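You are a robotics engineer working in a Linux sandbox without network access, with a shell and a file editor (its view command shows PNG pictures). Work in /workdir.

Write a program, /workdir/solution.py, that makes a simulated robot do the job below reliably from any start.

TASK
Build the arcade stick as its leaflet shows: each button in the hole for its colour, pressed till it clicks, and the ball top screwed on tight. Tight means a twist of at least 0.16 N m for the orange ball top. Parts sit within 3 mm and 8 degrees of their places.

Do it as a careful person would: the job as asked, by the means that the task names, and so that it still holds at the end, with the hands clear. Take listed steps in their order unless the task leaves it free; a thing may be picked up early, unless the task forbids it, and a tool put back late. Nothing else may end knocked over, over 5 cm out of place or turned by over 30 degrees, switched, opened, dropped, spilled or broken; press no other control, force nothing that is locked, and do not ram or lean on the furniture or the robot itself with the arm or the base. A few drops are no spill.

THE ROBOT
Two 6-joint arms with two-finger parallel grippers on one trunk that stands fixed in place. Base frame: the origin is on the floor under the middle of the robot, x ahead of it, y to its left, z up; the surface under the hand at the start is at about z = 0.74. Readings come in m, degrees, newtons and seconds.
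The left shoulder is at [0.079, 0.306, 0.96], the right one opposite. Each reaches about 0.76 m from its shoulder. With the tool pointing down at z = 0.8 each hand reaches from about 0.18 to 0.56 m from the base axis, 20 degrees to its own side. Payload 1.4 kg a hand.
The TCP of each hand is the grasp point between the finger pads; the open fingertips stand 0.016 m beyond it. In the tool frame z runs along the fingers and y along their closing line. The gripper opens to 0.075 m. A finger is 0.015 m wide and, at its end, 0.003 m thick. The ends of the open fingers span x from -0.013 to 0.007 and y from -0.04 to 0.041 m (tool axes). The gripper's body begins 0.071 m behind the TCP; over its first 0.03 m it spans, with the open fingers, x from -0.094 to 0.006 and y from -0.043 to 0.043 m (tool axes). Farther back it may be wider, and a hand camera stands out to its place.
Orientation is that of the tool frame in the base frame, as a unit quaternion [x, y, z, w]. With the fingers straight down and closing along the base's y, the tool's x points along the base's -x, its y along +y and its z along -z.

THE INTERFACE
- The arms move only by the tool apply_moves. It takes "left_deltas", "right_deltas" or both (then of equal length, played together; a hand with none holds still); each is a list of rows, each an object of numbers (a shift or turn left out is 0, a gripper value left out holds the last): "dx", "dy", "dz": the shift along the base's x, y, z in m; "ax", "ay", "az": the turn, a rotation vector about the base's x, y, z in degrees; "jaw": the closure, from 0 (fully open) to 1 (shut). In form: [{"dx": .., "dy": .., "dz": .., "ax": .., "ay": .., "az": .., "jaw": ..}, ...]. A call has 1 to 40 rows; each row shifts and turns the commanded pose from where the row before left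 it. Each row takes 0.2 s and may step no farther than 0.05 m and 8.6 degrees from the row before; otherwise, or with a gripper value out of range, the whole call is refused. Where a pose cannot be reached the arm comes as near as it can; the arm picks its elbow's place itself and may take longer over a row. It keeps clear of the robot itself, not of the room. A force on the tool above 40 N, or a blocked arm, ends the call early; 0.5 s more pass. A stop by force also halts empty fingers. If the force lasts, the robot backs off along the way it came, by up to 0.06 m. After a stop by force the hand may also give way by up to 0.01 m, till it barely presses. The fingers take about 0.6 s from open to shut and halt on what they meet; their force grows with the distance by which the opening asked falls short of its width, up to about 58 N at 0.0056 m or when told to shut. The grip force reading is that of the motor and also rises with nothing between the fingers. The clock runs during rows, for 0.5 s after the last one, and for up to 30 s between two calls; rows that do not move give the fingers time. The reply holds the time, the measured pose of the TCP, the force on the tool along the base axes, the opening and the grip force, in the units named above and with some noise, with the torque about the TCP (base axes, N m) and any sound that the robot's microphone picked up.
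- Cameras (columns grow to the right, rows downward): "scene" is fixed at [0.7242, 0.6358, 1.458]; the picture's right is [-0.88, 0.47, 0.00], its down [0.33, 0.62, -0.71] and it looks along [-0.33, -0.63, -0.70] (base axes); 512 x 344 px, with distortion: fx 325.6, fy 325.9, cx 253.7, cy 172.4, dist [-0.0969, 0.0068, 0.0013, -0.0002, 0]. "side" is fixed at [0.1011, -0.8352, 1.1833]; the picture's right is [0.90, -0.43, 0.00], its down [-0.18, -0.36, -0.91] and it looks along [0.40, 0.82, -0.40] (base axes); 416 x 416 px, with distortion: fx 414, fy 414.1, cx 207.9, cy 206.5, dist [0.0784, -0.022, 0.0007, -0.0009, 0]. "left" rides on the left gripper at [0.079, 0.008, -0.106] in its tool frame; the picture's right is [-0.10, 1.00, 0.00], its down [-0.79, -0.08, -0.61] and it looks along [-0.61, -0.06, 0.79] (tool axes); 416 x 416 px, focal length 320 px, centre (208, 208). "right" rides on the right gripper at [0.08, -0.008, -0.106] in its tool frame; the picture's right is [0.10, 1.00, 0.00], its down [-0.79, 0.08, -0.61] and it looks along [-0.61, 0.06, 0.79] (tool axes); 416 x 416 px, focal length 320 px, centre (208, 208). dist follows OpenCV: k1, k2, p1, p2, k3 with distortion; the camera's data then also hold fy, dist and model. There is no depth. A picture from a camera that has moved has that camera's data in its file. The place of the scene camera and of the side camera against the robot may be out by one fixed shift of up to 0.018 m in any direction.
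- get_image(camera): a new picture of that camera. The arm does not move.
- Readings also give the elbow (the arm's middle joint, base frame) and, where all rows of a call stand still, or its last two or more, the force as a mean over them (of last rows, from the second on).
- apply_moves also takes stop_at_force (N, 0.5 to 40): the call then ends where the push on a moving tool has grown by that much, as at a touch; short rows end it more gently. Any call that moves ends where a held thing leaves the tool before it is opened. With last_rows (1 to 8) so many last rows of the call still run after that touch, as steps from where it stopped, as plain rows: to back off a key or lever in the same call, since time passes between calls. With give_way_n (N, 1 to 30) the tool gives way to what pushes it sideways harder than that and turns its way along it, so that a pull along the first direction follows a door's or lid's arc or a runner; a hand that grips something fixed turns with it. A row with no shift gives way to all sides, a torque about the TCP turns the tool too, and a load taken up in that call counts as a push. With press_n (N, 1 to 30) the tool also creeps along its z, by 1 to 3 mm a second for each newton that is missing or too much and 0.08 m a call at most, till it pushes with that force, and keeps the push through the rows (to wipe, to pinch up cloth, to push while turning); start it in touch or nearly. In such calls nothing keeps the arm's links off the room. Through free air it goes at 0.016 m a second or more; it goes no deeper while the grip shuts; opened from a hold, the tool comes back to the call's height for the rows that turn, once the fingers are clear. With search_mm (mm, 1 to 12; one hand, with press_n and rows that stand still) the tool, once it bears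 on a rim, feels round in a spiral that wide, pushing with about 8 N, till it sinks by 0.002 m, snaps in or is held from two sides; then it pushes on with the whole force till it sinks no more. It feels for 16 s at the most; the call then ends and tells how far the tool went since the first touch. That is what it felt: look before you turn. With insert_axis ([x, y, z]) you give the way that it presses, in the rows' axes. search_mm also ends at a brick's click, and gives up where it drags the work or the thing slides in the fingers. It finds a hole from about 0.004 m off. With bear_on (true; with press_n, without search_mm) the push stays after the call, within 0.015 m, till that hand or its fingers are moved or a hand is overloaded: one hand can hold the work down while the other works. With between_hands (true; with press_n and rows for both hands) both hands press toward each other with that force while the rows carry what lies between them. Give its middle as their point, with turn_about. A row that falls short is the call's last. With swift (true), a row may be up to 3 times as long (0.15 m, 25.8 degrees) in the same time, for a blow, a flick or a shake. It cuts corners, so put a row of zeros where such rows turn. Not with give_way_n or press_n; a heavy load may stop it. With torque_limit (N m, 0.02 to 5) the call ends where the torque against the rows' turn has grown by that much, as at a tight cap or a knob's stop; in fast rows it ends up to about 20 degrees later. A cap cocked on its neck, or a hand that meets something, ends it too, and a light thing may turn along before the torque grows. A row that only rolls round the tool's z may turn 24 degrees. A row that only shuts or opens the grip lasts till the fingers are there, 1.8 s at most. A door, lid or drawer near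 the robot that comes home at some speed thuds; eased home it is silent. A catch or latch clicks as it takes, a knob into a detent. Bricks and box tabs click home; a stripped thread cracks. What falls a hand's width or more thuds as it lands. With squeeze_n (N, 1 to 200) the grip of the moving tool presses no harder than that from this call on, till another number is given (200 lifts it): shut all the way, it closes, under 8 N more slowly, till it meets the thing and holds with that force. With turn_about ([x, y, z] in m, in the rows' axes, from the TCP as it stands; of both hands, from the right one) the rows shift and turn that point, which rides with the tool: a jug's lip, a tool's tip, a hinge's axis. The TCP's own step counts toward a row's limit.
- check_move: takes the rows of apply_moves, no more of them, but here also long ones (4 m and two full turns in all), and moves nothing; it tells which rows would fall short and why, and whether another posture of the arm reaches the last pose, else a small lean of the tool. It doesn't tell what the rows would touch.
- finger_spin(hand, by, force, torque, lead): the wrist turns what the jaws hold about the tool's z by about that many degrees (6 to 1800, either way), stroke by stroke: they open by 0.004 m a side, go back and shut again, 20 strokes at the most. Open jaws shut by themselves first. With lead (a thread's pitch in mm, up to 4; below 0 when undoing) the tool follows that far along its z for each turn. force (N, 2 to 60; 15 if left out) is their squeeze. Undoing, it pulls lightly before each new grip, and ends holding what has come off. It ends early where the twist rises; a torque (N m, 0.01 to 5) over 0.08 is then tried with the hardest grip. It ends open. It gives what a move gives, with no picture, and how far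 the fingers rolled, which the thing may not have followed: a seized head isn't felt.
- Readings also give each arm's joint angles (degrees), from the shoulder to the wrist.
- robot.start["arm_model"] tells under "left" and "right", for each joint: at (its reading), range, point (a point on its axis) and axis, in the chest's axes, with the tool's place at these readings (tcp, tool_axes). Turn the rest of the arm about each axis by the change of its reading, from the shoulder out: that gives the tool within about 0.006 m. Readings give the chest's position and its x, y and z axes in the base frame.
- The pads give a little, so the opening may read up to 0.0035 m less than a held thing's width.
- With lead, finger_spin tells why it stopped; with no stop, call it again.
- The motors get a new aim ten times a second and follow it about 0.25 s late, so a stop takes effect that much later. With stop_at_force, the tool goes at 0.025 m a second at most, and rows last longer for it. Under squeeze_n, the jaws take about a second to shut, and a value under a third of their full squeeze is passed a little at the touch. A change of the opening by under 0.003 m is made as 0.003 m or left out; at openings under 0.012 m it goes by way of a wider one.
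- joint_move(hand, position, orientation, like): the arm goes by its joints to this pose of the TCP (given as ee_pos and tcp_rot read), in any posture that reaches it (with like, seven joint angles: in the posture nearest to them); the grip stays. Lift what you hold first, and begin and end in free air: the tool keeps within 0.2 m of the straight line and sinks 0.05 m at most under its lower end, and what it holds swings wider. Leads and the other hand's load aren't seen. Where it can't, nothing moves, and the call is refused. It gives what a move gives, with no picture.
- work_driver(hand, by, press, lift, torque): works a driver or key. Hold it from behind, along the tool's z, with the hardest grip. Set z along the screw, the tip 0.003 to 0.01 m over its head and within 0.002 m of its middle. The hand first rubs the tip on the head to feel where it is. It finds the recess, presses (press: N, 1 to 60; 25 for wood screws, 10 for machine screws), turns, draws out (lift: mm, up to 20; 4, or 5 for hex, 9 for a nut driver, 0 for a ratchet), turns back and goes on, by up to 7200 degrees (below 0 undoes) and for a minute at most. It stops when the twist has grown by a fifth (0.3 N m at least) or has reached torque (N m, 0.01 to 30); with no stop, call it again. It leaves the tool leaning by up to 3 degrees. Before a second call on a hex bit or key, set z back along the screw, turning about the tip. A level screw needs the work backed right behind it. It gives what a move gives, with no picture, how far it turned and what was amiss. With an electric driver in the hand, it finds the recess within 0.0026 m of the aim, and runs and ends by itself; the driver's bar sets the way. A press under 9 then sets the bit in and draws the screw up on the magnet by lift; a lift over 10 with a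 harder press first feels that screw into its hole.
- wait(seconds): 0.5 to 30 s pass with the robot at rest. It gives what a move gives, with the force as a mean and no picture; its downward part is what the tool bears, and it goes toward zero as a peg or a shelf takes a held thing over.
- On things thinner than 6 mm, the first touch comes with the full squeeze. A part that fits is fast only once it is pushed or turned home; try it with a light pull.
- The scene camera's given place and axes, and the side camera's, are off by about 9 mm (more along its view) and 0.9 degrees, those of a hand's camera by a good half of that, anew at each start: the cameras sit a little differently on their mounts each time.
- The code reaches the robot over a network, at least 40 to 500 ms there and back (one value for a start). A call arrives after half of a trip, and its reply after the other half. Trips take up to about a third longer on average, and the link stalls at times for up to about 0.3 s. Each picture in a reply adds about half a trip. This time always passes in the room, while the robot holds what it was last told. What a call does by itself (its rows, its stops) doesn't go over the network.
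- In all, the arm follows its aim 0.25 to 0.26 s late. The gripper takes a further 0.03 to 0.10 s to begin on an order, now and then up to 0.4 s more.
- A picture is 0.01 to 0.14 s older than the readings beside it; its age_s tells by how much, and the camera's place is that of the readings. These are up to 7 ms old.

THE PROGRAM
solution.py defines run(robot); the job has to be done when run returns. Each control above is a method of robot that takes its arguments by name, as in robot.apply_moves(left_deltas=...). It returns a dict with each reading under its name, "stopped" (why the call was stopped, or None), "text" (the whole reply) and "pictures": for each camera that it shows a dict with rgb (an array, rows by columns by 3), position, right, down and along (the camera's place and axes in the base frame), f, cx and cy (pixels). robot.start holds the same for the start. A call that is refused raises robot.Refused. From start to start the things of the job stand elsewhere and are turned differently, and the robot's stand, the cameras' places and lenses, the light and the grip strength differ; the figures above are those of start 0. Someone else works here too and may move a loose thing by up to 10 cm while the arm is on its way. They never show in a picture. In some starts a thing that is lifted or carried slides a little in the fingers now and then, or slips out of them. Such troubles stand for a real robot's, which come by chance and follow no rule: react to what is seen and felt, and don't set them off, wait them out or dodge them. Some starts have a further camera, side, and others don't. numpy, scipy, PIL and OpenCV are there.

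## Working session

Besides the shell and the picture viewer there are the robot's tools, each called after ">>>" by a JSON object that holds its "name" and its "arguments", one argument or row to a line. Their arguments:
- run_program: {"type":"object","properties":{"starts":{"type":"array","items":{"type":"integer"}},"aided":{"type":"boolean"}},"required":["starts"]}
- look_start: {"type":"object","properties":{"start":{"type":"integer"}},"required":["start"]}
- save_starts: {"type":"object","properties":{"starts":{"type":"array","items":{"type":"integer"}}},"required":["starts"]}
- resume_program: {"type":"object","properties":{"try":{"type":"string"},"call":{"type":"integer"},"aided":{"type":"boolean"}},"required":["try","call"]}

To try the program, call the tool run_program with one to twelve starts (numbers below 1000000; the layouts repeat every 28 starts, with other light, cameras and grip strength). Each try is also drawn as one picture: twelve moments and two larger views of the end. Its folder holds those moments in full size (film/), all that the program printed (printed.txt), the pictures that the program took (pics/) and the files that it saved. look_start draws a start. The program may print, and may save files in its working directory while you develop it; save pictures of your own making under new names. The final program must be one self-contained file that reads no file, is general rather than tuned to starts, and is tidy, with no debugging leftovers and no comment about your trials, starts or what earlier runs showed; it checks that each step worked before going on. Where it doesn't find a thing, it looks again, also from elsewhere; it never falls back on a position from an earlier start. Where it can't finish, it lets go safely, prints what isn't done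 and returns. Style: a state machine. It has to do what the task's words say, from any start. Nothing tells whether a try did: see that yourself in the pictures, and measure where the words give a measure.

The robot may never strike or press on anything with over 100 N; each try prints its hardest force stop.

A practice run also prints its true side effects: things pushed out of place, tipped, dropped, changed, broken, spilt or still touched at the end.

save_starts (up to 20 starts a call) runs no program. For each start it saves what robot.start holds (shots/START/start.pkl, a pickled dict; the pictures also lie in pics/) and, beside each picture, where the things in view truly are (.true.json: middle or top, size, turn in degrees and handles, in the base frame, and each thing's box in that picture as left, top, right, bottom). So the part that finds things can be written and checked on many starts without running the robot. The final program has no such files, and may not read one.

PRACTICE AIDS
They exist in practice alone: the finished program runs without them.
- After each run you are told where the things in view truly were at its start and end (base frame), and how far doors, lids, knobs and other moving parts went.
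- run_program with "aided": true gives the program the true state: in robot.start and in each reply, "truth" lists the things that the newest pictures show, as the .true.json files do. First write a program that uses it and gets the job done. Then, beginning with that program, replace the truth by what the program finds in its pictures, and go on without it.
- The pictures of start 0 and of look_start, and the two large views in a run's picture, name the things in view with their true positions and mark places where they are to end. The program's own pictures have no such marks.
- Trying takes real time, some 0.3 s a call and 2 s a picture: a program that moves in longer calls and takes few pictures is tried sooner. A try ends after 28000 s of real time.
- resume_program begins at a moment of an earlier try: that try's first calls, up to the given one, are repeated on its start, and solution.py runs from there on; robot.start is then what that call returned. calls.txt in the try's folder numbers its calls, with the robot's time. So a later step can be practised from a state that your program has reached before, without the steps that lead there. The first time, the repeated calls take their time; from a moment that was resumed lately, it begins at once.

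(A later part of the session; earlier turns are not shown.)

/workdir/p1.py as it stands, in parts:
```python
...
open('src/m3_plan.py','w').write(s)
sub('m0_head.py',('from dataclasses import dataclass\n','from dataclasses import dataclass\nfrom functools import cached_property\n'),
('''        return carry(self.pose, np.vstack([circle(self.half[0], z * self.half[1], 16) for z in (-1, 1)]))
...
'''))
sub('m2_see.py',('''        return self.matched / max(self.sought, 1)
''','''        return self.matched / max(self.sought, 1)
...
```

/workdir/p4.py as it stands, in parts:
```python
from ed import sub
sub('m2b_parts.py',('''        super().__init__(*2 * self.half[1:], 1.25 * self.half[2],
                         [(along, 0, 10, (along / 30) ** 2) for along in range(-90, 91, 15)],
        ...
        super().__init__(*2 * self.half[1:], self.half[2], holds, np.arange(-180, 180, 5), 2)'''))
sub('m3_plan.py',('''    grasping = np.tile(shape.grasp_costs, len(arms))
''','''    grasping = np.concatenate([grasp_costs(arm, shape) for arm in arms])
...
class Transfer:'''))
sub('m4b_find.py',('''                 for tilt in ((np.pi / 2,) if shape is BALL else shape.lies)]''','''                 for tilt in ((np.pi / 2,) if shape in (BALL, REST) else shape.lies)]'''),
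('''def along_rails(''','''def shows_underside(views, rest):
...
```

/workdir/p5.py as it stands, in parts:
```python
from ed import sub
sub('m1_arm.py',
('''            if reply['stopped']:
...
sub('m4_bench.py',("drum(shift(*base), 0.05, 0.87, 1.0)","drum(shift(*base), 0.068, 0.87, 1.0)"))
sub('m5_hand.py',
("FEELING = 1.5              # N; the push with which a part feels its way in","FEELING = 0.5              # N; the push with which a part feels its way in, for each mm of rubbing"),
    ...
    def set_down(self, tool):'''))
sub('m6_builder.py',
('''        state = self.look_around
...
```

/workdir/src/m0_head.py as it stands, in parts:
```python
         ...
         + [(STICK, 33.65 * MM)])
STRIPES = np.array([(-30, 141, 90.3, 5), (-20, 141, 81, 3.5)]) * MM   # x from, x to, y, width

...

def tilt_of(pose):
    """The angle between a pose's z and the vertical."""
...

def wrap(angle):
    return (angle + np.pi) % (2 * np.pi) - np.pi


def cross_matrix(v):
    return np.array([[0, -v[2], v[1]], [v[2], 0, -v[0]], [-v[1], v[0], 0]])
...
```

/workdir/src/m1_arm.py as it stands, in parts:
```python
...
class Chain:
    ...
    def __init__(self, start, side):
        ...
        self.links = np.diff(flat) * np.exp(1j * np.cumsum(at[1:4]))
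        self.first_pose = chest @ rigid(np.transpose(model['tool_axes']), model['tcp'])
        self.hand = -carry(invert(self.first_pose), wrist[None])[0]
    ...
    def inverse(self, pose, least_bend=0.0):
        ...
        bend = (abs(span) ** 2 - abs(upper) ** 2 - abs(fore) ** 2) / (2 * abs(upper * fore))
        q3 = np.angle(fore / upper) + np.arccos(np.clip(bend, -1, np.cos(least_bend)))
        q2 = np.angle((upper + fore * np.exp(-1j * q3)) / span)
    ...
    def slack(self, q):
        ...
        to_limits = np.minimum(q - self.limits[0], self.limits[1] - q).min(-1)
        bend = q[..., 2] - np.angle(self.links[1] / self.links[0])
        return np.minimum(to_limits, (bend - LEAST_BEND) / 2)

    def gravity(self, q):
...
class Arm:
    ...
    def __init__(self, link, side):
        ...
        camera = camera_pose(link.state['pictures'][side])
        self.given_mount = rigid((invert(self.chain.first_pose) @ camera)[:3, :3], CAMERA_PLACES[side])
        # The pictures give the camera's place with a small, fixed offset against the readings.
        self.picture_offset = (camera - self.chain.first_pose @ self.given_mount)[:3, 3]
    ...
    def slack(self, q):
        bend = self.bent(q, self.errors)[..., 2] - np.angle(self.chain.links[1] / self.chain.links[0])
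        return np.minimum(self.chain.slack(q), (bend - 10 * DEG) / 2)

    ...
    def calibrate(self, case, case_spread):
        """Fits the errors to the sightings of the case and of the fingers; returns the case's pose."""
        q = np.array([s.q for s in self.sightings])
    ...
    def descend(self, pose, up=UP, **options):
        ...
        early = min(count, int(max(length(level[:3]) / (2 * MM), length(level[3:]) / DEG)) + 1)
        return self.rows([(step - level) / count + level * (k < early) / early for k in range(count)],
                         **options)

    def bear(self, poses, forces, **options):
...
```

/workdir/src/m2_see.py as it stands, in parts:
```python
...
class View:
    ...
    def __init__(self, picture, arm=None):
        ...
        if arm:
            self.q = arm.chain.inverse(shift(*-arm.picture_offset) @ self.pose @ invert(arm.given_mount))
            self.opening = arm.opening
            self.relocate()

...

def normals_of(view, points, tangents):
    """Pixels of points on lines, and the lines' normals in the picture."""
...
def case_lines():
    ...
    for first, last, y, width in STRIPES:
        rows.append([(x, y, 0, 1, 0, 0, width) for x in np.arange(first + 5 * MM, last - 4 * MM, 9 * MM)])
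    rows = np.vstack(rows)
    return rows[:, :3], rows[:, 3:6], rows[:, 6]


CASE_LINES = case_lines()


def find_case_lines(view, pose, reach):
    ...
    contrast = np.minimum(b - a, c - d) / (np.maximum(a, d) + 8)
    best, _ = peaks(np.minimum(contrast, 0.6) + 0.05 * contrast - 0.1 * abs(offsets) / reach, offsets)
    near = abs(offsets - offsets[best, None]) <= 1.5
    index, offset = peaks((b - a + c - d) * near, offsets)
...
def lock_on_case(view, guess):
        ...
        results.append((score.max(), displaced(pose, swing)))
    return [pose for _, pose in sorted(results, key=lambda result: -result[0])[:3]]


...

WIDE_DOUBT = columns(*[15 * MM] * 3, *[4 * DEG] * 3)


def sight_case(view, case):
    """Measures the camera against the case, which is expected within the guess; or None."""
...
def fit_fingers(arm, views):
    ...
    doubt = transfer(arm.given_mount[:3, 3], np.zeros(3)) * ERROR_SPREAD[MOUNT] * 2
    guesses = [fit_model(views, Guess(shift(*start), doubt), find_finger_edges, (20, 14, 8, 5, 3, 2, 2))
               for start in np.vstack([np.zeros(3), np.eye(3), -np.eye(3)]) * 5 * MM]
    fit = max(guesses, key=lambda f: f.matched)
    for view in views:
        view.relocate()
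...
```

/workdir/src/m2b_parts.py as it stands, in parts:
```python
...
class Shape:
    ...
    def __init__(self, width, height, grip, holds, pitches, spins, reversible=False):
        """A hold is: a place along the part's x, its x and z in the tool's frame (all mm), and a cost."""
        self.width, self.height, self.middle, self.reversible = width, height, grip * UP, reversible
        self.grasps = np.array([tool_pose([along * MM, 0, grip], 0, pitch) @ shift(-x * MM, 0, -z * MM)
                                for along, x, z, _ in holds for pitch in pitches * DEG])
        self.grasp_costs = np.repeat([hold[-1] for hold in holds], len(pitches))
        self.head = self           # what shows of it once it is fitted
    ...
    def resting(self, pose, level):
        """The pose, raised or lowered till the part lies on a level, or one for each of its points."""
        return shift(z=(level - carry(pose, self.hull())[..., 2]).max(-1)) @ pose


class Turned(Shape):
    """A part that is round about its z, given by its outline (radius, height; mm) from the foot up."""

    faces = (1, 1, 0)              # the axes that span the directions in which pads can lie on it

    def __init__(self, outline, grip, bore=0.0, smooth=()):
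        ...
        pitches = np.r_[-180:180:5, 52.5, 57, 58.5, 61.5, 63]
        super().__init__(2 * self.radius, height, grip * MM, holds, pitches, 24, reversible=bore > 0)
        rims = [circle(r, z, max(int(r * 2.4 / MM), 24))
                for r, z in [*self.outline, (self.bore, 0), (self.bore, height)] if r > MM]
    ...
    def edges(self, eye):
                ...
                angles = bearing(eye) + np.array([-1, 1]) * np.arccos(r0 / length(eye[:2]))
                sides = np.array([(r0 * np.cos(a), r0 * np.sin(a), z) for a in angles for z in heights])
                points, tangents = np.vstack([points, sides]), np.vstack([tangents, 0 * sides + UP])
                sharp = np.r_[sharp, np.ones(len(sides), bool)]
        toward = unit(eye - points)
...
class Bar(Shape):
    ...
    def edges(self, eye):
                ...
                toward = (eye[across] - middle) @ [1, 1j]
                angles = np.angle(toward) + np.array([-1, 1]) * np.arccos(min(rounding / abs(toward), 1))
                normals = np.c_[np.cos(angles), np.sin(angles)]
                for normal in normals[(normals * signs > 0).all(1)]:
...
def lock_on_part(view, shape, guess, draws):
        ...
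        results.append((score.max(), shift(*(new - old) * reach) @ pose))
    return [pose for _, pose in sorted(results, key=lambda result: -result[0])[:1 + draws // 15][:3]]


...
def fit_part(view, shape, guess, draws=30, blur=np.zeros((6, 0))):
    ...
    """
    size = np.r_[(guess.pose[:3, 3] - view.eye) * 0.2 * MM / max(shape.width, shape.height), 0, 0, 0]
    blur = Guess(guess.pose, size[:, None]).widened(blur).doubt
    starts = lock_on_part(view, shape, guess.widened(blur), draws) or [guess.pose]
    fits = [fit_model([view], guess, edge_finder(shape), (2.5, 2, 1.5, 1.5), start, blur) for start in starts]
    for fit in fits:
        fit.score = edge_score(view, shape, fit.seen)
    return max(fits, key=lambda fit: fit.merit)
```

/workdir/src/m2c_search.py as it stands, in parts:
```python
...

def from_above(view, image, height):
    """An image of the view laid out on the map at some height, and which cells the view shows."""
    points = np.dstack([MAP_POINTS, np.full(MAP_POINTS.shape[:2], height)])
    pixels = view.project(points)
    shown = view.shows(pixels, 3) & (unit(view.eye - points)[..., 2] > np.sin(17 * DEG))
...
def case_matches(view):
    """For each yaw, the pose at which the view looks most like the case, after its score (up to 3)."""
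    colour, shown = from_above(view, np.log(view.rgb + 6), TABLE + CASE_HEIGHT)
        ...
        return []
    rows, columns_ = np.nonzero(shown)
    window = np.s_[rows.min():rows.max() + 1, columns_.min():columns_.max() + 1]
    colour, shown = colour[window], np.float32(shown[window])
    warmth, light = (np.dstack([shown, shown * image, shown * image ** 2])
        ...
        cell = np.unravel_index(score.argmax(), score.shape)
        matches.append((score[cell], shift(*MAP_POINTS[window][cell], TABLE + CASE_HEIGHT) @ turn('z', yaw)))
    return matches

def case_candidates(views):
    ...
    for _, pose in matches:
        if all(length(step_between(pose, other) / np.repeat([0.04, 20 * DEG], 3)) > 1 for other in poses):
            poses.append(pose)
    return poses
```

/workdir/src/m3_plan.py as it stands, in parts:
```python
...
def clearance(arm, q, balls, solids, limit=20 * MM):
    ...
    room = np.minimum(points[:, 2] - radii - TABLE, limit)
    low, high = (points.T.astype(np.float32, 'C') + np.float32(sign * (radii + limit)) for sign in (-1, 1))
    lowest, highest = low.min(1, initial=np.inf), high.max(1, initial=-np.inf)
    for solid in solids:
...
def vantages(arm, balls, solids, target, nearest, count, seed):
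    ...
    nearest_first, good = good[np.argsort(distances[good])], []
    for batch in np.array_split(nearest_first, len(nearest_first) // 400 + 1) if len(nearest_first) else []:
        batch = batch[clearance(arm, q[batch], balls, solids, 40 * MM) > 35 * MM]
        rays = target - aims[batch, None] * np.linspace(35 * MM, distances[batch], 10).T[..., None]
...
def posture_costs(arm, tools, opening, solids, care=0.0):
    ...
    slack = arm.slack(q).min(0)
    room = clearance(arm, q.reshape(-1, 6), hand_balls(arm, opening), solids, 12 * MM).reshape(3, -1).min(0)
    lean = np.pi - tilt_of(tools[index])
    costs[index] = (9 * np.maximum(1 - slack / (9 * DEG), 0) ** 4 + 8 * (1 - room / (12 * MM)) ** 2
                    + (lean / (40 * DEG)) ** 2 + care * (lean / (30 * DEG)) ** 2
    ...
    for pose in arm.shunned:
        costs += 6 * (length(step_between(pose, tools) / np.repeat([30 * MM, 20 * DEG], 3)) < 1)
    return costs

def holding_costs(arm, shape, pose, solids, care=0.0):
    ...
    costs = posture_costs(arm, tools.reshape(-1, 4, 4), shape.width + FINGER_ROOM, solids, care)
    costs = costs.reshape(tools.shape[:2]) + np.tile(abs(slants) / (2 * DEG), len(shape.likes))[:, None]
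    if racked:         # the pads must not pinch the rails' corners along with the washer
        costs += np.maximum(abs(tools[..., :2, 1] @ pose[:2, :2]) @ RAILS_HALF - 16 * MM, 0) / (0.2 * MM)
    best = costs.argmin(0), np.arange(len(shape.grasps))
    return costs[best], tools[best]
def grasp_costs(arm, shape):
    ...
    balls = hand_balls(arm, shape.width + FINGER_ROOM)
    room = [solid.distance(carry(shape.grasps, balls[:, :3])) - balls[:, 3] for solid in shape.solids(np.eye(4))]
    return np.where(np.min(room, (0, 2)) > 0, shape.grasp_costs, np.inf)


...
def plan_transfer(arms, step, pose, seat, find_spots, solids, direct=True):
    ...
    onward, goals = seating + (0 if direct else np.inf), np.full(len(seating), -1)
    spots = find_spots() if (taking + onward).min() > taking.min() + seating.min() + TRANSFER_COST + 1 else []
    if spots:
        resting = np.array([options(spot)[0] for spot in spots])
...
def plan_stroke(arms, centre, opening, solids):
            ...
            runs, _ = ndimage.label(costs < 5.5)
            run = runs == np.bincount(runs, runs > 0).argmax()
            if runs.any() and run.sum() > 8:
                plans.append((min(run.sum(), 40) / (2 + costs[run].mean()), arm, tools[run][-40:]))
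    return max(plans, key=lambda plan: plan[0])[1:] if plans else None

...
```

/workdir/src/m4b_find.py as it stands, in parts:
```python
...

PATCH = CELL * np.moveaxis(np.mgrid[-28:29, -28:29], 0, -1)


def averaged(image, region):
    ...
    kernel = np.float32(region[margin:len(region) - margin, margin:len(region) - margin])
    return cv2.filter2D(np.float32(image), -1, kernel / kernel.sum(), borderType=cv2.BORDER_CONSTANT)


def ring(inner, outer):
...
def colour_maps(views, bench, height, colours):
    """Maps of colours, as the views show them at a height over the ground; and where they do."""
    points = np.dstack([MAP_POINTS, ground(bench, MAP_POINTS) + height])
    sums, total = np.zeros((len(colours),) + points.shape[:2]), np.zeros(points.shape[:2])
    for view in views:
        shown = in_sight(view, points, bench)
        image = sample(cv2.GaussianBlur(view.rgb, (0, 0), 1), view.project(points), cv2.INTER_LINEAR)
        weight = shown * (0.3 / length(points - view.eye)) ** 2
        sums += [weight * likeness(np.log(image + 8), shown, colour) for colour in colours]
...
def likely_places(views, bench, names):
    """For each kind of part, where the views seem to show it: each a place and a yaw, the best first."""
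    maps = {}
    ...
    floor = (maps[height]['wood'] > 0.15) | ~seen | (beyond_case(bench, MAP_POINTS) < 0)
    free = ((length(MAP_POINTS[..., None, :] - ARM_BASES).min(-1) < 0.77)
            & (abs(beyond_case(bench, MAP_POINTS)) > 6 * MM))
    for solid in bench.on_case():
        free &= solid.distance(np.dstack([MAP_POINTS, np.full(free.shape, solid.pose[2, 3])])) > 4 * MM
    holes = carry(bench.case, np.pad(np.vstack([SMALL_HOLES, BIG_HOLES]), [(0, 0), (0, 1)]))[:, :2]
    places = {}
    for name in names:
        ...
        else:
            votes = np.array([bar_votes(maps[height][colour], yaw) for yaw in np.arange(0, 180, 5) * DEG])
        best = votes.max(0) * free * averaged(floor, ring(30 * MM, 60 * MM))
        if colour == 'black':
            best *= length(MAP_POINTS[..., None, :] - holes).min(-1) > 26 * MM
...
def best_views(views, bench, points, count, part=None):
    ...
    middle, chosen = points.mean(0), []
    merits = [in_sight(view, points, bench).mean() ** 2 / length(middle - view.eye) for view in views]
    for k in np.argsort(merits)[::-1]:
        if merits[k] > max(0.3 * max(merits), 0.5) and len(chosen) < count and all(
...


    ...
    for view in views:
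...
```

```bash
cd /workdir && cat > tidy1.py <<'EOF'
from ed import sub
sub('m1_arm.py',
('''        self.given_mount = rigid((invert(self.chain.first_pose) @ camera)[:3, :3], CAMERA_PLACES[side])
''','''        on_tool = invert(self.chain.first_pose) @ camera
        self.given_mount = rigid(on_tool[:3, :3], CAMERA_PLACES[side])
'''),
('''        bend = self.bent(q, self.errors)[..., 2] - np.angle(self.chain.links[1] / self.chain.links[0])
''','''        bend = self.bent(q, self.errors)[..., 2] - self.chain.straight
'''),
('''        bend = q[..., 2] - np.angle(self.links[1] / self.links[0])
        return np.minimum(to_limits, (bend - LEAST_BEND) / 2)
''','''        return np.minimum(to_limits, (q[..., 2] - self.straight - LEAST_BEND) / 2)
'''),
('''        q3 = np.angle(fore / upper) + np.arccos''','''        q3 = self.straight + np.arccos'''),
('''        self.first_pose = chest @''','''        self.straight = np.angle(self.links[1] / self.links[0])    # the elbow's angle at full reach
        self.first_pose = chest @'''),
('''"""Fits the errors to the sightings of the case and of the fingers; returns the case's pose."""''',
 '''"""Fits the errors to the sightings of case and fingers; returns the case's pose."""'''),
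('''        return self.rows([(step - level) / count + level * (k < early) / early for k in range(count)],
                         **options)
''','''        steps = [(step - level) / count + level * (k < early) / early for k in range(count)]
        return self.rows(steps, **options)
'''))
sub('m2_see.py',
('''            self.q = arm.chain.inverse(shift(*-arm.picture_offset) @ self.pose @ invert(arm.given_mount))
            self.opening = arm.opening
''','''            reading = shift(*-arm.picture_offset) @ self.pose @ invert(arm.given_mount)
            self.q, self.opening = arm.chain.inverse(reading), arm.opening
'''),
('''        rows.append([(x, y, 0, 1, 0, 0, width) for x in np.arange(first + 5 * MM, last - 4 * MM, 9 * MM)])
''','''        rows.append([(x, y, 0, 1, 0, 0, width)
                     for x in np.arange(first + 5 * MM, last - 4 * MM, 9 * MM)])
'''),
('''    best, _ = peaks(np.minimum(contrast, 0.6) + 0.05 * contrast - 0.1 * abs(offsets) / reach, offsets)
''','''    clearness = np.minimum(contrast, 0.6) + 0.05 * contrast
    best, _ = peaks(clearness - 0.1 * abs(offsets) / reach, offsets)
'''),
('''    guesses = [fit_model(views, Guess(shift(*start), doubt), find_finger_edges, (20, 14, 8, 5, 3, 2, 2))
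               for start in np.vstack([np.zeros(3), np.eye(3), -np.eye(3)]) * 5 * MM]
    fit = max(guesses, key=lambda f: f.matched)
''','''    reaches = 20, 14, 8, 5, 3, 2, 2
    fits = [fit_model(views, Guess(shift(*start), doubt), find_finger_edges, reaches)
            for start in np.vstack([np.zeros(3), np.eye(3), -np.eye(3)]) * 5 * MM]
    fit = max(fits, key=lambda fit: fit.matched)
'''),
('''CASE_LINES = case_lines()
''','''CASE_LINES = case_lines()
WIDE_DOUBT = columns(*[15 * MM] * 3, *[4 * DEG] * 3)
'''),
('''WIDE_DOUBT = columns(*[15 * MM] * 3, *[4 * DEG] * 3)


def sight_case''','''def sight_case'''))
sub('m2b_parts.py',
('''        """A hold is: a place along the part's x, its x and z in the tool's frame (all mm), and a cost."""
        self.width, self.height, self.middle, self.reversible = width, height, grip * UP, reversible
        self.grasps = np.array([tool_pose([along * MM, 0, grip], 0, pitch) @ shift(-x * MM, 0, -z * MM)
                                for along, x, z, _ in holds for pitch in pitches * DEG])
''','''        """A hold is a place along the part's x, its x and z on the tool (all mm), and a cost."""
        self.width, self.height, self.middle, self.reversible = width, height, grip * UP, reversible
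        self.grasps = np.array([
            tool_pose([along * MM, 0, grip], 0, pitch) @ shift(-x * MM, 0, -z * MM)
            for along, x, z, _ in holds for pitch in pitches * DEG])
'''),
('''"""The pose, raised or lowered till the part lies on a level, or one for each of its points."""''',
 '''"""The pose, raised or lowered till the part lies on a level, or one for each point."""'''),
('''"""A part that is round about its z, given by its outline (radius, height; mm) from the foot up."""''',
 '''"""A part that is round about its z, given by its outline from the foot up (r, z in mm)."""'''),
('''        super().__init__(2 * self.radius, height, grip * MM, holds, pitches, 24, reversible=bore > 0)
''','''        super().__init__(2 * self.radius, height, grip * MM, holds, pitches, 24, bore > 0)
'''),
('''                sides = np.array([(r0 * np.cos(a), r0 * np.sin(a), z) for a in angles for z in heights])
''','''                sides = np.array([(r0 * np.cos(a), r0 * np.sin(a), z)
                                  for a in angles for z in heights])
'''),
('''                angles = np.angle(toward) + np.array([-1, 1]) * np.arccos(min(rounding / abs(toward), 1))
''','''                grazing = np.arccos(min(rounding / abs(toward), 1))
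                angles = np.angle(toward) + np.array([-grazing, grazing])
'''),
('''    return [pose for _, pose in sorted(results, key=lambda result: -result[0])[:1 + draws // 15][:3]]
''','''    return best_of(results, min(1 + draws // 15, 3))
'''),
('''    size = np.r_[(guess.pose[:3, 3] - view.eye) * 0.2 * MM / max(shape.width, shape.height), 0, 0, 0]
    blur = Guess(guess.pose, size[:, None]).widened(blur).doubt
''','''    farther = (guess.pose[:3, 3] - view.eye) * 0.2 * MM / max(shape.width, shape.height)
    blur = Guess(guess.pose, np.r_[farther, 0, 0, 0][:, None]).widened(blur).doubt
'''),
('''    fits = [fit_model([view], guess, edge_finder(shape), (2.5, 2, 1.5, 1.5), start, blur) for start in starts]
''','''    fits = [fit_model([view], guess, edge_finder(shape), (2.5, 2, 1.5, 1.5), start, blur)
            for start in starts]
'''))
sub('m2_see.py',
('''    return [pose for _, pose in sorted(results, key=lambda result: -result[0])[:3]]
''','''    return best_of(results, 3)
'''),
('''def normals_of(view''','''def best_of(results, count):
    """Of pairs of a score and a pose, the poses with the highest scores."""
    return [pose for _, pose in sorted(results, key=lambda result: -result[0])[:count]]


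def normals_of(view'''))
sub('m2c_search.py',
('''"""For each yaw, the pose at which the view looks most like the case, after its score (up to 3)."""''',
 '''"""For each yaw, how much (up to 3) the view looks like the case at best, and at what pose."""'''),
('''    rows, columns_ = np.nonzero(shown)
    window = np.s_[rows.min():rows.max() + 1, columns_.min():columns_.max() + 1]
''','''    window = ndimage.find_objects(np.uint8(shown))[0]
'''),
('''        matches.append((score[cell], shift(*MAP_POINTS[window][cell], TABLE + CASE_HEIGHT) @ turn('z', yaw)))
''','''        pose = shift(*MAP_POINTS[window][cell], TABLE + CASE_HEIGHT) @ turn('z', yaw)
        matches.append((score[cell], pose))
'''),
('''        if all(length(step_between(pose, other) / np.repeat([0.04, 20 * DEG], 3)) > 1 for other in poses):
''','''        if not any(is_near(pose, other, 40 * MM, 20 * DEG) for other in poses):
'''))
sub('m0_head.py',
('''def tilt_of(pose):''','''def is_near(first, second, distance, angle):
    return length(step_between(first, second) / np.repeat([distance, angle], 3)) < 1


def tilt_of(pose):'''))
sub('m3_plan.py',
('''    low, high = (points.T.astype(np.float32, 'C') + np.float32(sign * (radii + limit)) for sign in (-1, 1))
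''','''    middles, spans = points.T.astype(np.float32, 'C'), np.float32(radii + limit)
    low, high = middles - spans, middles + spans
'''),
('''    for batch in np.array_split(nearest_first, len(nearest_first) // 400 + 1) if len(nearest_first) else []:
''','''    for batch in filter(len, np.array_split(nearest_first, len(nearest_first) // 400 + 1)):
'''),
('''    room = clearance(arm, q.reshape(-1, 6), hand_balls(arm, opening), solids, 12 * MM).reshape(3, -1).min(0)
''','''    room = clearance(arm, q.reshape(-1, 6), hand_balls(arm, opening), solids, 12 * MM)
    room = room.reshape(3, -1).min(0)
'''),
('''        costs += 6 * (length(step_between(pose, tools) / np.repeat([30 * MM, 20 * DEG], 3)) < 1)
''','''        costs += 6 * is_near(pose, tools, 30 * MM, 20 * DEG)
'''),
('''    costs = costs.reshape(tools.shape[:2]) + np.tile(abs(slants) / (2 * DEG), len(shape.likes))[:, None]
''','''    costs = costs.reshape(tools.shape[:2])
    costs += np.tile(abs(slants) / (2 * DEG), len(shape.likes))[:, None]
'''),
('''        costs += np.maximum(abs(tools[..., :2, 1] @ pose[:2, :2]) @ RAILS_HALF - 16 * MM, 0) / (0.2 * MM)
''','''        corner = abs(tools[..., :2, 1] @ pose[:2, :2]) @ RAILS_HALF
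        costs += np.maximum(corner - 16 * MM, 0) / (0.2 * MM)
'''),
('''    room = [solid.distance(carry(shape.grasps, balls[:, :3])) - balls[:, 3] for solid in shape.solids(np.eye(4))]
''','''    room = [solid.distance(carry(shape.grasps, balls[:, :3])) - balls[:, 3]
            for solid in shape.solids(np.eye(4))]
'''),
('''    spots = find_spots() if (taking + onward).min() > taking.min() + seating.min() + TRANSFER_COST + 1 else []
''','''    least_by_spot = taking.min() + seating.min() + TRANSFER_COST + 1
    spots = find_spots() if (taking + onward).min() > least_by_spot else []
'''))
sub('m4b_find.py',
('''    return cv2.filter2D(np.float32(image), -1, kernel / kernel.sum(), borderType=cv2.BORDER_CONSTANT)
''','''    return cv2.filter2D(np.float32(image), -1, kernel / kernel.sum(),
                        borderType=cv2.BORDER_CONSTANT)
'''),
('''        image = sample(cv2.GaussianBlur(view.rgb, (0, 0), 1), view.project(points), cv2.INTER_LINEAR)
''','''        smooth = cv2.GaussianBlur(view.rgb, (0, 0), 1)
        image = sample(smooth, view.project(points), cv2.INTER_LINEAR)
'''),
('''"""For each kind of part, where the views seem to show it: each a place and a yaw, the best first."""''',
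 '''"""For each kind of part, places and yaws at which the views seem to show it, the best first."""'''),
('''        free &= solid.distance(np.dstack([MAP_POINTS, np.full(free.shape, solid.pose[2, 3])])) > 4 * MM
    holes = carry(bench.case, np.pad(np.vstack([SMALL_HOLES, BIG_HOLES]), [(0, 0), (0, 1)]))[:, :2]
''','''        free &= solid.distance(map_at(solid.pose[2, 3])) > 4 * MM
    holes = carry(bench.case, RING_MIDDLES[:-1])[:, :2]
'''),
('''            votes = np.array([bar_votes(maps[height][colour], yaw) for yaw in np.arange(0, 180, 5) * DEG])
''','''            votes = np.array([bar_votes(maps[height][colour], yaw)
                              for yaw in np.arange(0, 180, 5) * DEG])
'''),
('''    points = np.dstack([MAP_POINTS, ground(bench, MAP_POINTS) + height])
''','''    points = map_at(ground(bench, MAP_POINTS) + height)
'''),
('''    merits = [in_sight(view, points, bench).mean() ** 2 / length(middle - view.eye) for view in views]
''','''    merits = [in_sight(view, points, bench).mean() ** 2 / length(middle - view.eye)
              for view in views]
'''),
('''            taken = [part.place for part in bench.loose] + [fit.pose[:3, 3] for fit in fits if fit.score > 0.4]
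''','''            taken = ([part.place for part in bench.loose]
                     + [fit.pose[:3, 3] for fit in fits if fit.score > 0.4])
'''),
('''        bench.loose += [Part(name, shape, fit, 'button' in name and fit.score > 0.5 and tilt_of(fit.pose) < DEG)
                        for fit in fits[:count]]
''','''        for fit in fits[:count]:
            plain = 'button' in name and fit.score > 0.5 and tilt_of(fit.pose) < DEG
            bench.loose.append(Part(name, shape, fit, studied=plain))
'''),
('''"""The direction of the hole of the ball with that centre: as the views show it, else as expected."""''',
 '''"""The direction of the hole of a ball: as the views show it, else as expected."""'''),
('''    sums, total = 0, 0.3
    for view in views:
        fit = fit_in_views([view], BALL, Guess(shift(*centre - BALL.middle), columns(MM, MM, MM, 0, 0, 0)), 1)
''','''    guess = Guess(shift(*centre - BALL.middle), columns(MM, MM, MM, 0, 0, 0))
    sums, total = 0, 0.3
    for view in views:
        fit = fit_in_views([view], BALL, guess, 1)
'''),
('''        shares += list(sample(warmth, pixels[None])[0][view.shows(pixels, 2)] / np.percentile(warmth, 70))
''','''        on_top = sample(warmth, pixels[None])[0][view.shows(pixels, 2)]
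        shares += list(on_top / np.percentile(warmth, 70))
'''),
('''    logs = np.vstack([np.log(sample(view.rgb, view.project(points)[None], cv2.INTER_LINEAR)[0] + 8)
                      [in_sight(view, points, bench)] for view in views])
''','''    logs = np.vstack([log_colours(view, points[None])[0][in_sight(view, points, bench)]
                      for view in views])
'''),
('''def colour_cast(views, bench, points):
    """By how much (as logarithms) a camera's views show the wood at these points off its usual colour."""
''','''def log_colours(view, points):
    return np.log(sample(view.rgb, view.project(points), cv2.INTER_LINEAR) + 8)


def colour_cast(views, bench, points):
    """By how much (as logarithms) a camera shows the wood at these points off its usual colour."""
'''),
('''        points = np.dstack([MAP_POINTS, np.full(MAP_POINTS.shape[:2], TABLE + 10 * MM)])
        room = np.min([solid.distance(points) for solid in bench.things()], 0)
        known = room < 18 * MM
        self.firm = hull_of(known)         # between things that stand on it, the table is surely there
        points[..., 2] = TABLE
        casts = {arm: colour_cast([view for view in views if view.arm is arm], bench, points[self.firm][::7])
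                 for arm in {view.arm for view in views}}
''','''        room = room_on_table(bench.things())
        known, points = room < 18 * MM, map_at(TABLE)
        self.firm = hull_of(known)         # between things that stand on it, the table is there
        casts = {arm: colour_cast([view for view in views if view.arm is arm], bench,
                                  points[self.firm][::7]) for arm in {view.arm for view in views}}
'''),
('''            logs = np.log(sample(view.rgb, view.project(points), cv2.INTER_LINEAR) + 8) - casts[view.arm]
            shown &= logs.mean(2) > LIT_WOOD.mean() - 0.7       # dark things take on the wood's tint
''','''            logs = log_colours(view, points) - casts[view.arm]
            shown &= logs.mean(2) > LIT_WOOD.mean() - 0.7      # dark things take on the wood's tint
'''),
('''        labels, _ = ndimage.label(ndimage.binary_opening(ndimage.median_filter(wood, 3) > 0.4) | known)
''','''        wooden = ndimage.binary_opening(ndimage.median_filter(wood, 3) > 0.4)
        labels, _ = ndimage.label(wooden | known)
'''),
('''        taken = ndimage.binary_propagation(taken & (room > 60 * MM), mask=taken)       # not mere shadows
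''','''        taken = ndimage.binary_propagation(taken & (room > 60 * MM), mask=taken)      # no shadows
'''),
('''    room = CELL * ndimage.distance_transform_edt(bench.terrain.bare)
    points = np.dstack([MAP_POINTS, np.full(room.shape, TABLE + 10 * MM)])
    for solid in solids:
        room = np.minimum(room, solid.distance(points))
    reach = length(MAP_POINTS[..., None, :] - ARM_BASES).min(-1)
    merit = np.minimum(room, needed + 30 * MM) - 0.3 * abs(reach - 0.38) - 0.1 * beyond_case(bench, MAP_POINTS)
    merit[(room < needed) | (abs(reach - 0.4) > 0.2) | (MAP_POINTS[..., 0] < 0.2) | ~bench.terrain.firm] = -np.inf
''','''    room = np.minimum(CELL * ndimage.distance_transform_edt(bench.terrain.bare),
                      room_on_table(solids))
    merit = (np.minimum(room, needed + 30 * MM) - 0.3 * abs(MAP_REACH - 0.38)
             - 0.1 * beyond_case(bench, MAP_POINTS))
    handy = (abs(MAP_REACH - 0.4) <= 0.2) & (MAP_POINTS[..., 0] >= 0.2)
    merit[(room < needed) | ~handy | ~bench.terrain.firm] = -np.inf
'''),
('''def hull_of(cells):''','''def room_on_table(solids):
    """For each cell of the map, its distance from the solids just above the table."""
    points = map_at(TABLE + 10 * MM)
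    return np.min([solid.distance(points) for solid in solids], 0)


def hull_of(cells):'''),
('''    free = ((length(MAP_POINTS[..., None, :] - ARM_BASES).min(-1) < 0.77)
            & (abs(beyond_case(bench, MAP_POINTS)) > 6 * MM))
''','''    free = (MAP_REACH < 0.77) & (abs(beyond_case(bench, MAP_POINTS)) > 6 * MM)
'''),
('''PATCH = CELL * np.moveaxis(np.mgrid[-28:29, -28:29], 0, -1)
''','''MAP_REACH = length(MAP_POINTS[..., None, :] - ARM_BASES).min(-1)      # from the nearer arm
PATCH = CELL * np.moveaxis(np.mgrid[-28:29, -28:29], 0, -1)
'''),
('''    ways = [(place, yaw * DEG, 0.0) for place in places for yaw in range(0, 180, 20 if shape is REST else 180)]
''','''    yaws = np.arange(0, 180, 20 if shape is REST else 180) * DEG
    ways = [(place, yaw, 0.0) for place in places for yaw in yaws]
'''),
('''    spots = [shape.resting(shift(*place) @ turn('z', yaw) @ turn('y', tilt) @ shift(z=-shape.height / 2), TABLE)
             for place, yaw, tilt in ways]
''','''    spots = [shape.lying(*way, TABLE) for way in ways]
'''),
('''        middle = shift(*place) @ turn('z', turned) @ turn('y', tilt)
        pose = shape.resting(middle @ shift(z=-shape.height / 2), level)
''','''        pose = shape.lying(place, turned, tilt, level)
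'''))
sub('m2b_parts.py',
('''        return shift(z=(level - carry(pose, self.hull())[..., 2]).max(-1)) @ pose
''','''        return shift(z=(level - carry(pose, self.hull())[..., 2]).max(-1)) @ pose

    def lying(self, place, yaw, tilt, level):
        """The pose in which the part lies on a level, with its middle above a place."""
        middle = shift(*place) @ turn('z', yaw) @ turn('y', tilt)
        return self.resting(middle @ shift(z=-self.height / 2), level)
'''))
sub('m2c_search.py',
('''def from_above(view, image, height):''','''def map_at(height):
    """The points of the map at a height, or at one for each cell."""
    return np.dstack([MAP_POINTS, np.broadcast_to(height, MAP_POINTS.shape[:2])])


def from_above(view, image, height):'''),
('''    points = np.dstack([MAP_POINTS, np.full(MAP_POINTS.shape[:2], height)])
    pixels''','''    points = map_at(height)
    pixels'''))
sub('m0_head.py',
('''STRIPES = np''','''RING_MIDDLES = np.array([(*middle, 0) for middle, _ in RINGS])
STRIPES = np'''))
sub('m5_hand.py',
('''        q = arm.joints_for(rigid(np.eye(3), np.linspace(0, height, 6)[:, None] * way_up(arm.pose)) @ arm.pose)
''','''        lifts = np.linspace(0, height, 6)[:, None] * way_up(arm.pose)
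        q = arm.joints_for(rigid(np.eye(3), lifts) @ arm.pose)
'''),
('''        if length(step_between(arm.command, arm.reading) / np.repeat([25 * MM, 6 * DEG], 3)) > 1:
''','''        if not is_near(arm.command, arm.reading, 25 * MM, 6 * DEG):
'''),
('''        coloured = has_colour(view, carry(fit.seen, part.shape.hull()), LOOKS[part.name][0], 'wood')
''','''        outline = carry(fit.seen, part.shape.hull())
        coloured = has_colour(view, outline, LOOKS[part.name][0], 'wood')
'''),
('''        fits = [fit_part(view, shape, loosened(shape, part.guess, slide, tilt).carried(view.tool), draws)
                for slide, tilt, draws, _ in SLIPS]
        best = np.argmax([fit.merit - slip[-1] for fit, slip in zip(fits, SLIPS)])
''','''        fits, merits = [], []
        for slide, tilt, draws, handicap in SLIPS:
            guess = loosened(shape, part.guess, slide, tilt).carried(view.tool)
            fits.append(fit_part(view, shape, guess, draws))
            merits.append(fits[-1].merit - handicap)
        best = np.argmax(merits)
'''),
('''        guess.pose = shift(*self.part.place) @ invert(tool_pose(np.zeros(3), 0, pitch)) @ shift(*-BALL.middle)
''','''        turned = invert(tool_pose(np.zeros(3), 0, pitch))
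        guess.pose = shift(*self.part.place) @ turned @ shift(*-BALL.middle)
'''),
('''"""Lowers the part on to a rim and, if need be, rubs it about on it. True once it is past."""''',
 '''"""Lowers the part on to a rim and, if need be, rubs it about there. True once past it."""'''),
('''                self.expect(arm.bear(shift(spiral.real, spiral.imag) @ poses, -FEELING * width * UP))
''','''                poses = shift(spiral.real, spiral.imag) @ poses
                self.expect(arm.bear(poses, -FEELING * width * UP))
'''),
('''            if all(self.feel_in(tool_at, rim, widths[step.shape is REST:]) for rim in step.rims) or (
                    step.shape is BALL and self.is_caught()):
''','''            past = all(self.feel_in(tool_at, rim, widths[step.shape is REST:]) for rim in step.rims)
            if past or step.shape is BALL and self.is_caught():
'''),
('''        tool = tool @ shift(x=np.clip(35 * MM * tool[2, 0], -6 * MM, 6 * MM))      # to their lowest edge
''','''        lowest_edge = np.clip(35 * MM * tool[2, 0], -6 * MM, 6 * MM)
        tool = tool @ shift(x=lowest_edge)
'''),
('''"""Goes down to a pose that is meant against the case. Returns the correction that it needed."""''',
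 '''"""Goes down to a pose that is meant against the case; returns the correction needed."""'''),
('''"""Turns the ball, stroke by stroke, till its twist has twice in a row stopped the hand at once."""''',
 '''"""Turns the ball, stroke by stroke, till its twist stops two strokes in a row early on."""'''),
('''    swing = transfer(middle, inside.pose[:3, 3]) @ np.r_[0, -middle[1], 0, np.cross(across, [0, 1, 0])]
''','''    swing = np.r_[0, -middle[1], 0, np.cross(across, [0, 1, 0])]
    swing = transfer(middle, inside.pose[:3, 3]) @ swing
'''),
('''"""The guess at a held part, if it may have slid between the pads and turned about their line."""''',
 '''"""The guess at a held part that may have slid between the pads and turned about their line."""'''))
sub('m6_builder.py',
('''ROUGH_SPREAD = np.array([20 * MM, 20 * MM, 0, 0, 0, 4 * DEG])    # of a first guess at the case's pose
ROUGH_DOUBT = columns(*ROUGH_SPREAD)
RING_MIDDLES = np.array([(*middle, 0) for middle, _ in RINGS])
''','''ROUGH_SPREAD = np.array([20 * MM, 20 * MM, 0, 0, 0, 4 * DEG])    # of a first guess at the case
ROUGH_DOUBT = columns(*ROUGH_SPREAD)
'''),
('''            if fit and fit.matched > 180 - 4 * self.progress and fit.share > 0.7 - 0.012 * self.progress:
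                if self.bench.terrain and length(carry(fit.pose, RING_MIDDLES) - carry(pose, RING_MIDDLES)).max() < 2 * MM:
                    return True
''','''            if fit and fit.matched > least_matched and fit.share > least_share:
                moved = length(carry(fit.pose, RING_MIDDLES) - carry(pose, RING_MIDDLES)).max()
                if self.bench.terrain and moved < 2 * MM:
                    return True
'''),
('''        self.bench.case, steps = pose, []
''','''        self.bench.case, steps = pose, []
        least_matched, least_share = 180 - 4 * self.progress, 0.7 - 0.012 * self.progress
'''),
('''        known = [] if self.bench.case is None else [self.bench.case]
        if any(map(self.sees_case, known)) or any(map(self.sees_case, case_candidates(fixed + self.views)[:5])):
            return self.calibrate
''','''        if self.bench.case is not None and self.sees_case(self.bench.case):
            return self.calibrate
        if any(map(self.sees_case, case_candidates(fixed + self.views)[:5])):
            return self.calibrate
'''),
('''            bench.rack = next((part.guess.pose for part in bench.loose if part.shape is WASHER), None)
''','''            washers = (part.guess.pose for part in bench.loose if part.shape is WASHER)
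            bench.rack = next(washers, None)
'''),
('''        views = list(self.hand_for(part.place).views_of(part.place, 0.14 + shape.hull()[:, 0].max(),
                                                        4 if shape is BALL else 2))
        fit = examine(views, self.bench, shape, part.place[:2], bearing(part.guess.pose[:3, 0]), 0.04, part)
''','''        nearest, yaw = 0.14 + shape.hull()[:, 0].max(), bearing(part.guess.pose[:3, 0])
        count = 4 if shape is BALL else 2
        views = list(self.hand_for(part.place).views_of(part.place, nearest, count))
        fit = examine(views, self.bench, shape, part.place[:2], yaw, 0.04, part)
'''),
('''"""The cost of the harder end of a step: of taking its part, or of holding it at its seat."""''',
 '''"""The cost of the harder end of a step: taking its part, or holding it at its seat."""'''),
('''            if way.any() and (length(step[:3]) > MOST_SHIFT or length(step[3:]) > MOST_SWING or gap < 6 * MM):
''','''            too_far = length(step[:3]) > MOST_SHIFT or length(step[3:]) > MOST_SWING
            if way.any() and (too_far or gap < 6 * MM):
'''),
('''        way = min([np.zeros(3), *np.vstack([circle(far * MM, 0, 18) for far in (8, 18, 28, 38)])], key=cost)
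''','''        ways = np.vstack([np.zeros(3)] + [circle(far * MM, 0, 18) for far in (8, 18, 28, 38)])
        way = min(ways, key=cost)
'''),
('''            tool = plan_delivery(hand.arm, hand.part, spots_for(bench, hand.part, lying), bench.solids())
''','''            spots = spots_for(bench, hand.part, lying)
            tool = plan_delivery(hand.arm, hand.part, spots, bench.solids())
'''),
('''        return {BIG_BUTTON: self.press, SMALL_BUTTON: self.press, BALL: self.screw}.get(self.step.shape, self.tick_off)
''','''        ways = {BIG_BUTTON: self.press, SMALL_BUTTON: self.press, BALL: self.screw}
        return ways.get(self.step.shape, self.tick_off)
'''),
('''        if self.bench.terrain is None or self.bench.case is None or not self.sees_case(self.bench.case):
''','''        bench = self.bench
        if bench.terrain is None or bench.case is None or not self.sees_case(bench.case):
'''),
('''"""Looks for a part that is missing: in its seat, round the place of the trouble, all over."""''',
 '''"""Looks for a missing part: in its seat, round the place of the trouble, all over."""'''),
('''            find_parts(list(self.hand_for(focus).views_of(focus, 0.28, 4)), bench, bench.missing(), habit=0.04)
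''','''            views = list(self.hand_for(focus).views_of(focus, 0.28, 4))
            find_parts(views, bench, bench.missing(), habit=0.04)
'''))
EOF
python3 tidy1.py && for f in src/m*.py; do awk -v f=$(basename $f | cut -d_ -f1) 'length>100 {print f":"FNR":"$0}' $f; done; sh gb.sh g2.py; cat src/m*.py | grep -n -B3 -A1 '^# -----' | grep -v '^--$' | cut -c1-60 | head -60
```

```text
m5:122:        """Measures a loose part anew, after the camera may have drifted by these steps (columns)."""
37-STRIPES = np.array([(-30, 141, 90.3, 5), (-20, 141, 81, 3
38-
39-
40:# -------------------------------------------------------
41-# Rigid transforms, as (stacks of) 4 x 4 matrices
191-    return Solid(pose @ shift(*(low + high) / 2), tuple(
192-
193-
194:# ------------------------------------------------------
195-# The arms: kinematics, calibration and motion
488-        return reply
489-
490-
491:# ------------------------------------------------------
492-# Pictures, and fitting models to them
1092-    for fit in fits:
1093-        fit.score = edge_score(view, shape, fit.seen)
1094-    return max(fits, key=lambda fit: fit.merit)
1095:# -----------------------------------------------------
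1096-# Searching the table
1167-    return poses
1168-
1169-
1170:# -----------------------------------------------------
1171-# Keeping clear of things
1309-    return list(tools[good][chosen])
1310-
1311-
1312:# -----------------------------------------------------
1313-# Choosing how to move a part
1470-        case = displaced(case, np.r_[way / 8 - np.cross
1471-    return case
1472-
1473:# -----------------------------------------------------
1474-# The job, and what is known about the things on the ta
1565-        return self.things(without) + ROBOT_BODY + [sel
1566-
1567-
1568:# -----------------------------------------------------
1569-# Finding the loose parts, and what else is on the tabl
1986-    return spots
1987-
1988-
1989:# -----------------------------------------------------
1990-# What a hand can do
2333-                          pivot @ columns(0, 0, 0, min(
2334-
2335-
2336:# -----------------------------------------------------
2337-# The state machine
```

```bash
cd /workdir && python3 - <<'EOF'
from ed import sub
import glob
sub('m5_hand.py',('"""Measures a loose part anew, after the camera may have drifted by these steps (columns)."""','"""Measures a loose part anew; the camera may have drifted by these steps (columns)."""'))
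F=sorted(glob.glob('src/m*.py'))
for f in F:
    s=open(f).read().strip('\n')+'\n'
    open(f,'w').write(('' if f==F[0] else '\n\n')+s)
EOF
cat > lint.py <<'EOF'
import ast, glob, builtins, re, symtable
src=''.join(open(f).read() for f in sorted(glob.glob('/workdir/src/m*.py')))
tree=ast.parse(src); top=symtable.symtable(src,'s','exec')
defined={s.get_name() for s in top.get_symbols() if s.is_assigned() or s.is_imported() or s.is_namespace()}
used=set()
def walk(t):
    for s in t.get_symbols():
        n=s.get_name()
        if s.is_referenced() and (s.is_global() or t is top):
            used.add(n)
            if n not in defined and not hasattr(builtins,n): print('undefined',n,'in',t.get_name())
    for c in t.get_children(): walk(c)
walk(top); print('unused globals',defined-used)
for fn in ast.walk(tree):
    if isinstance(fn,ast.FunctionDef):
        st={n.id for n in ast.walk(fn) if isinstance(n,ast.Name) and isinstance(n.ctx,ast.Store)}|{a.arg for a in fn.args.args}
        ld={n.id for n in ast.walk(fn) if isinstance(n,ast.Name) and isinstance(n.ctx,ast.Load)}
        if st-ld-{'_','self'}: print('unused local',fn.name,st-ld-{'_','self'})
        if st&defined: print('shadows',fn.name,st&defined)
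attrs={n.attr for n in ast.walk(tree) if isinstance(n,ast.Attribute) and isinstance(n.ctx,ast.Load)}
print('unused attrs',{n.attr for n in ast.walk(tree) if isinstance(n,ast.Attribute) and isinstance(n.ctx,ast.Store)}-attrs)
print('unused methods',{f.name for c in ast.walk(tree) if isinstance(c,ast.ClassDef) for f in c.body if isinstance(f,ast.FunctionDef) and not f.name.startswith('__')}-attrs)
L=src.split('\n'); print('long',[i+1 for i,l in enumerate(L) if len(l)>100],'trailing',[i+1 for i,l in enumerate(L) if l!=l.rstrip()],'lines',len(L), 'blank3', len(re.findall(r'\n\n\n\n',src)))
EOF
python3 lint.py; sh gb.sh g2.py
```

```text
unused globals {'wrap', 'run', 'button_step', '_'}
shadows shift {'x', 'y'}
shadows displaced {'step'}
shadows best_of {'_'}
shadows fit_model {'x', '_'}
shadows find_finger_edges {'_'}
shadows case_lines {'y', 'c', 'x'}
shadows find_case_lines {'c', '_'}
shadows lock_on_case {'middle'}
shadows fit_case {'middle'}
shadows edge_score {'_'}
shadows lock_on_part {'middle', 'step'}
shadows edge_finder {'_'}
shadows case_patterns {'middle'}
shadows case_matches {'step', 'colour'}
shadows case_candidates {'_'}
shadows finger_surface {'x'}
shadows plan_transfer {'step', '_'}
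shadows plan_stroke {'run', '_'}
shadows dragged {'_'}
shadows button_step {'place', 'colour'}
shadows likeness {'colour'}
shadows colour_maps {'colour'}
shadows likely_places {'colour'}
shadows best_views {'middle'}
shadows has_colour {'colour'}
shadows resting_guesses {'place', 'tilt'}
shadows leaning_guesses {'place', 'tilt'}
shadows examine {'place'}
shadows find_parts {'place'}
shadows along_rails {'_'}
shadows hanging_guess {'tilt', 'step'}
shadows fit_at_seat {'step'}
shadows spots_for {'place', 'tilt'}
shadows squared {'middle'}
shadows loosened {'tilt'}
shadows widened {'_'}
shadows joints_for {'_'}
shadows calibrate {'x'}
shadows rows {'step'}
shadows follow {'step'}
shadows descend {'step'}
shadows project {'y', 'x'}
shadows __init__ {'x', '_'}
shadows lying {'place', 'tilt', 'middle'}
shadows __init__ {'middle'}
shadows hull {'x', 'y'}
shadows edges {'middle'}
shadows find_edges {'_'}
shadows missing {'step'}
shadows on_case {'step'}
shadows __init__ {'_'}
shadows station {'place'}
shadows held_in {'tilt'}
shadows aim {'step'}
shadows insert {'step'}
shadows hand_for {'place'}
shadows plan {'tilt', 'step'}
shadows awkwardness {'step'}
shadows awkward_steps {'step'}
shadows make_room {'step'}
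shadows bring {'step'}
shadows seated {'step'}
shadows views_of_seat {'place'}
shadows press {'step'}
shadows screw {'step'}
shadows search {'step'}
shadows finish {'step'}
shadows misfits {'x'}
shadows cost {'step'}
unused attrs set()
unused methods set()
long [] trailing [] lines 2713 blank3 0
```

```bash
cd /workdir && python3 - <<'EOF'
from ed import sub
sub('m0_head.py',('''def wrap(angle):
    return (angle + np.pi) % (2 * np.pi) - np.pi


''',''))
sub('m3_plan.py',('''            run = runs == np.bincount(runs, runs > 0).argmax()
            if runs.any() and run.sum() > 8:
                plans.append((min(run.sum(), 40) / (2 + costs[run].mean()), arm, tools[run][-40:]))
''','''            longest = runs == np.bincount(runs, runs > 0).argmax()
            if runs.any() and longest.sum() > 8:
                merit = min(longest.sum(), 40) / (2 + costs[longest].mean())
                plans.append((merit, arm, tools[longest][-40:]))
'''))
EOF
sed -i "/shadows/d" lint.py; python3 lint.py; sh gb.sh g2.py
```

```text
unused globals {'run', '_', 'button_step'}
unused attrs set()
unused methods set()
long [] trailing [] lines 2710 blank3 0
```

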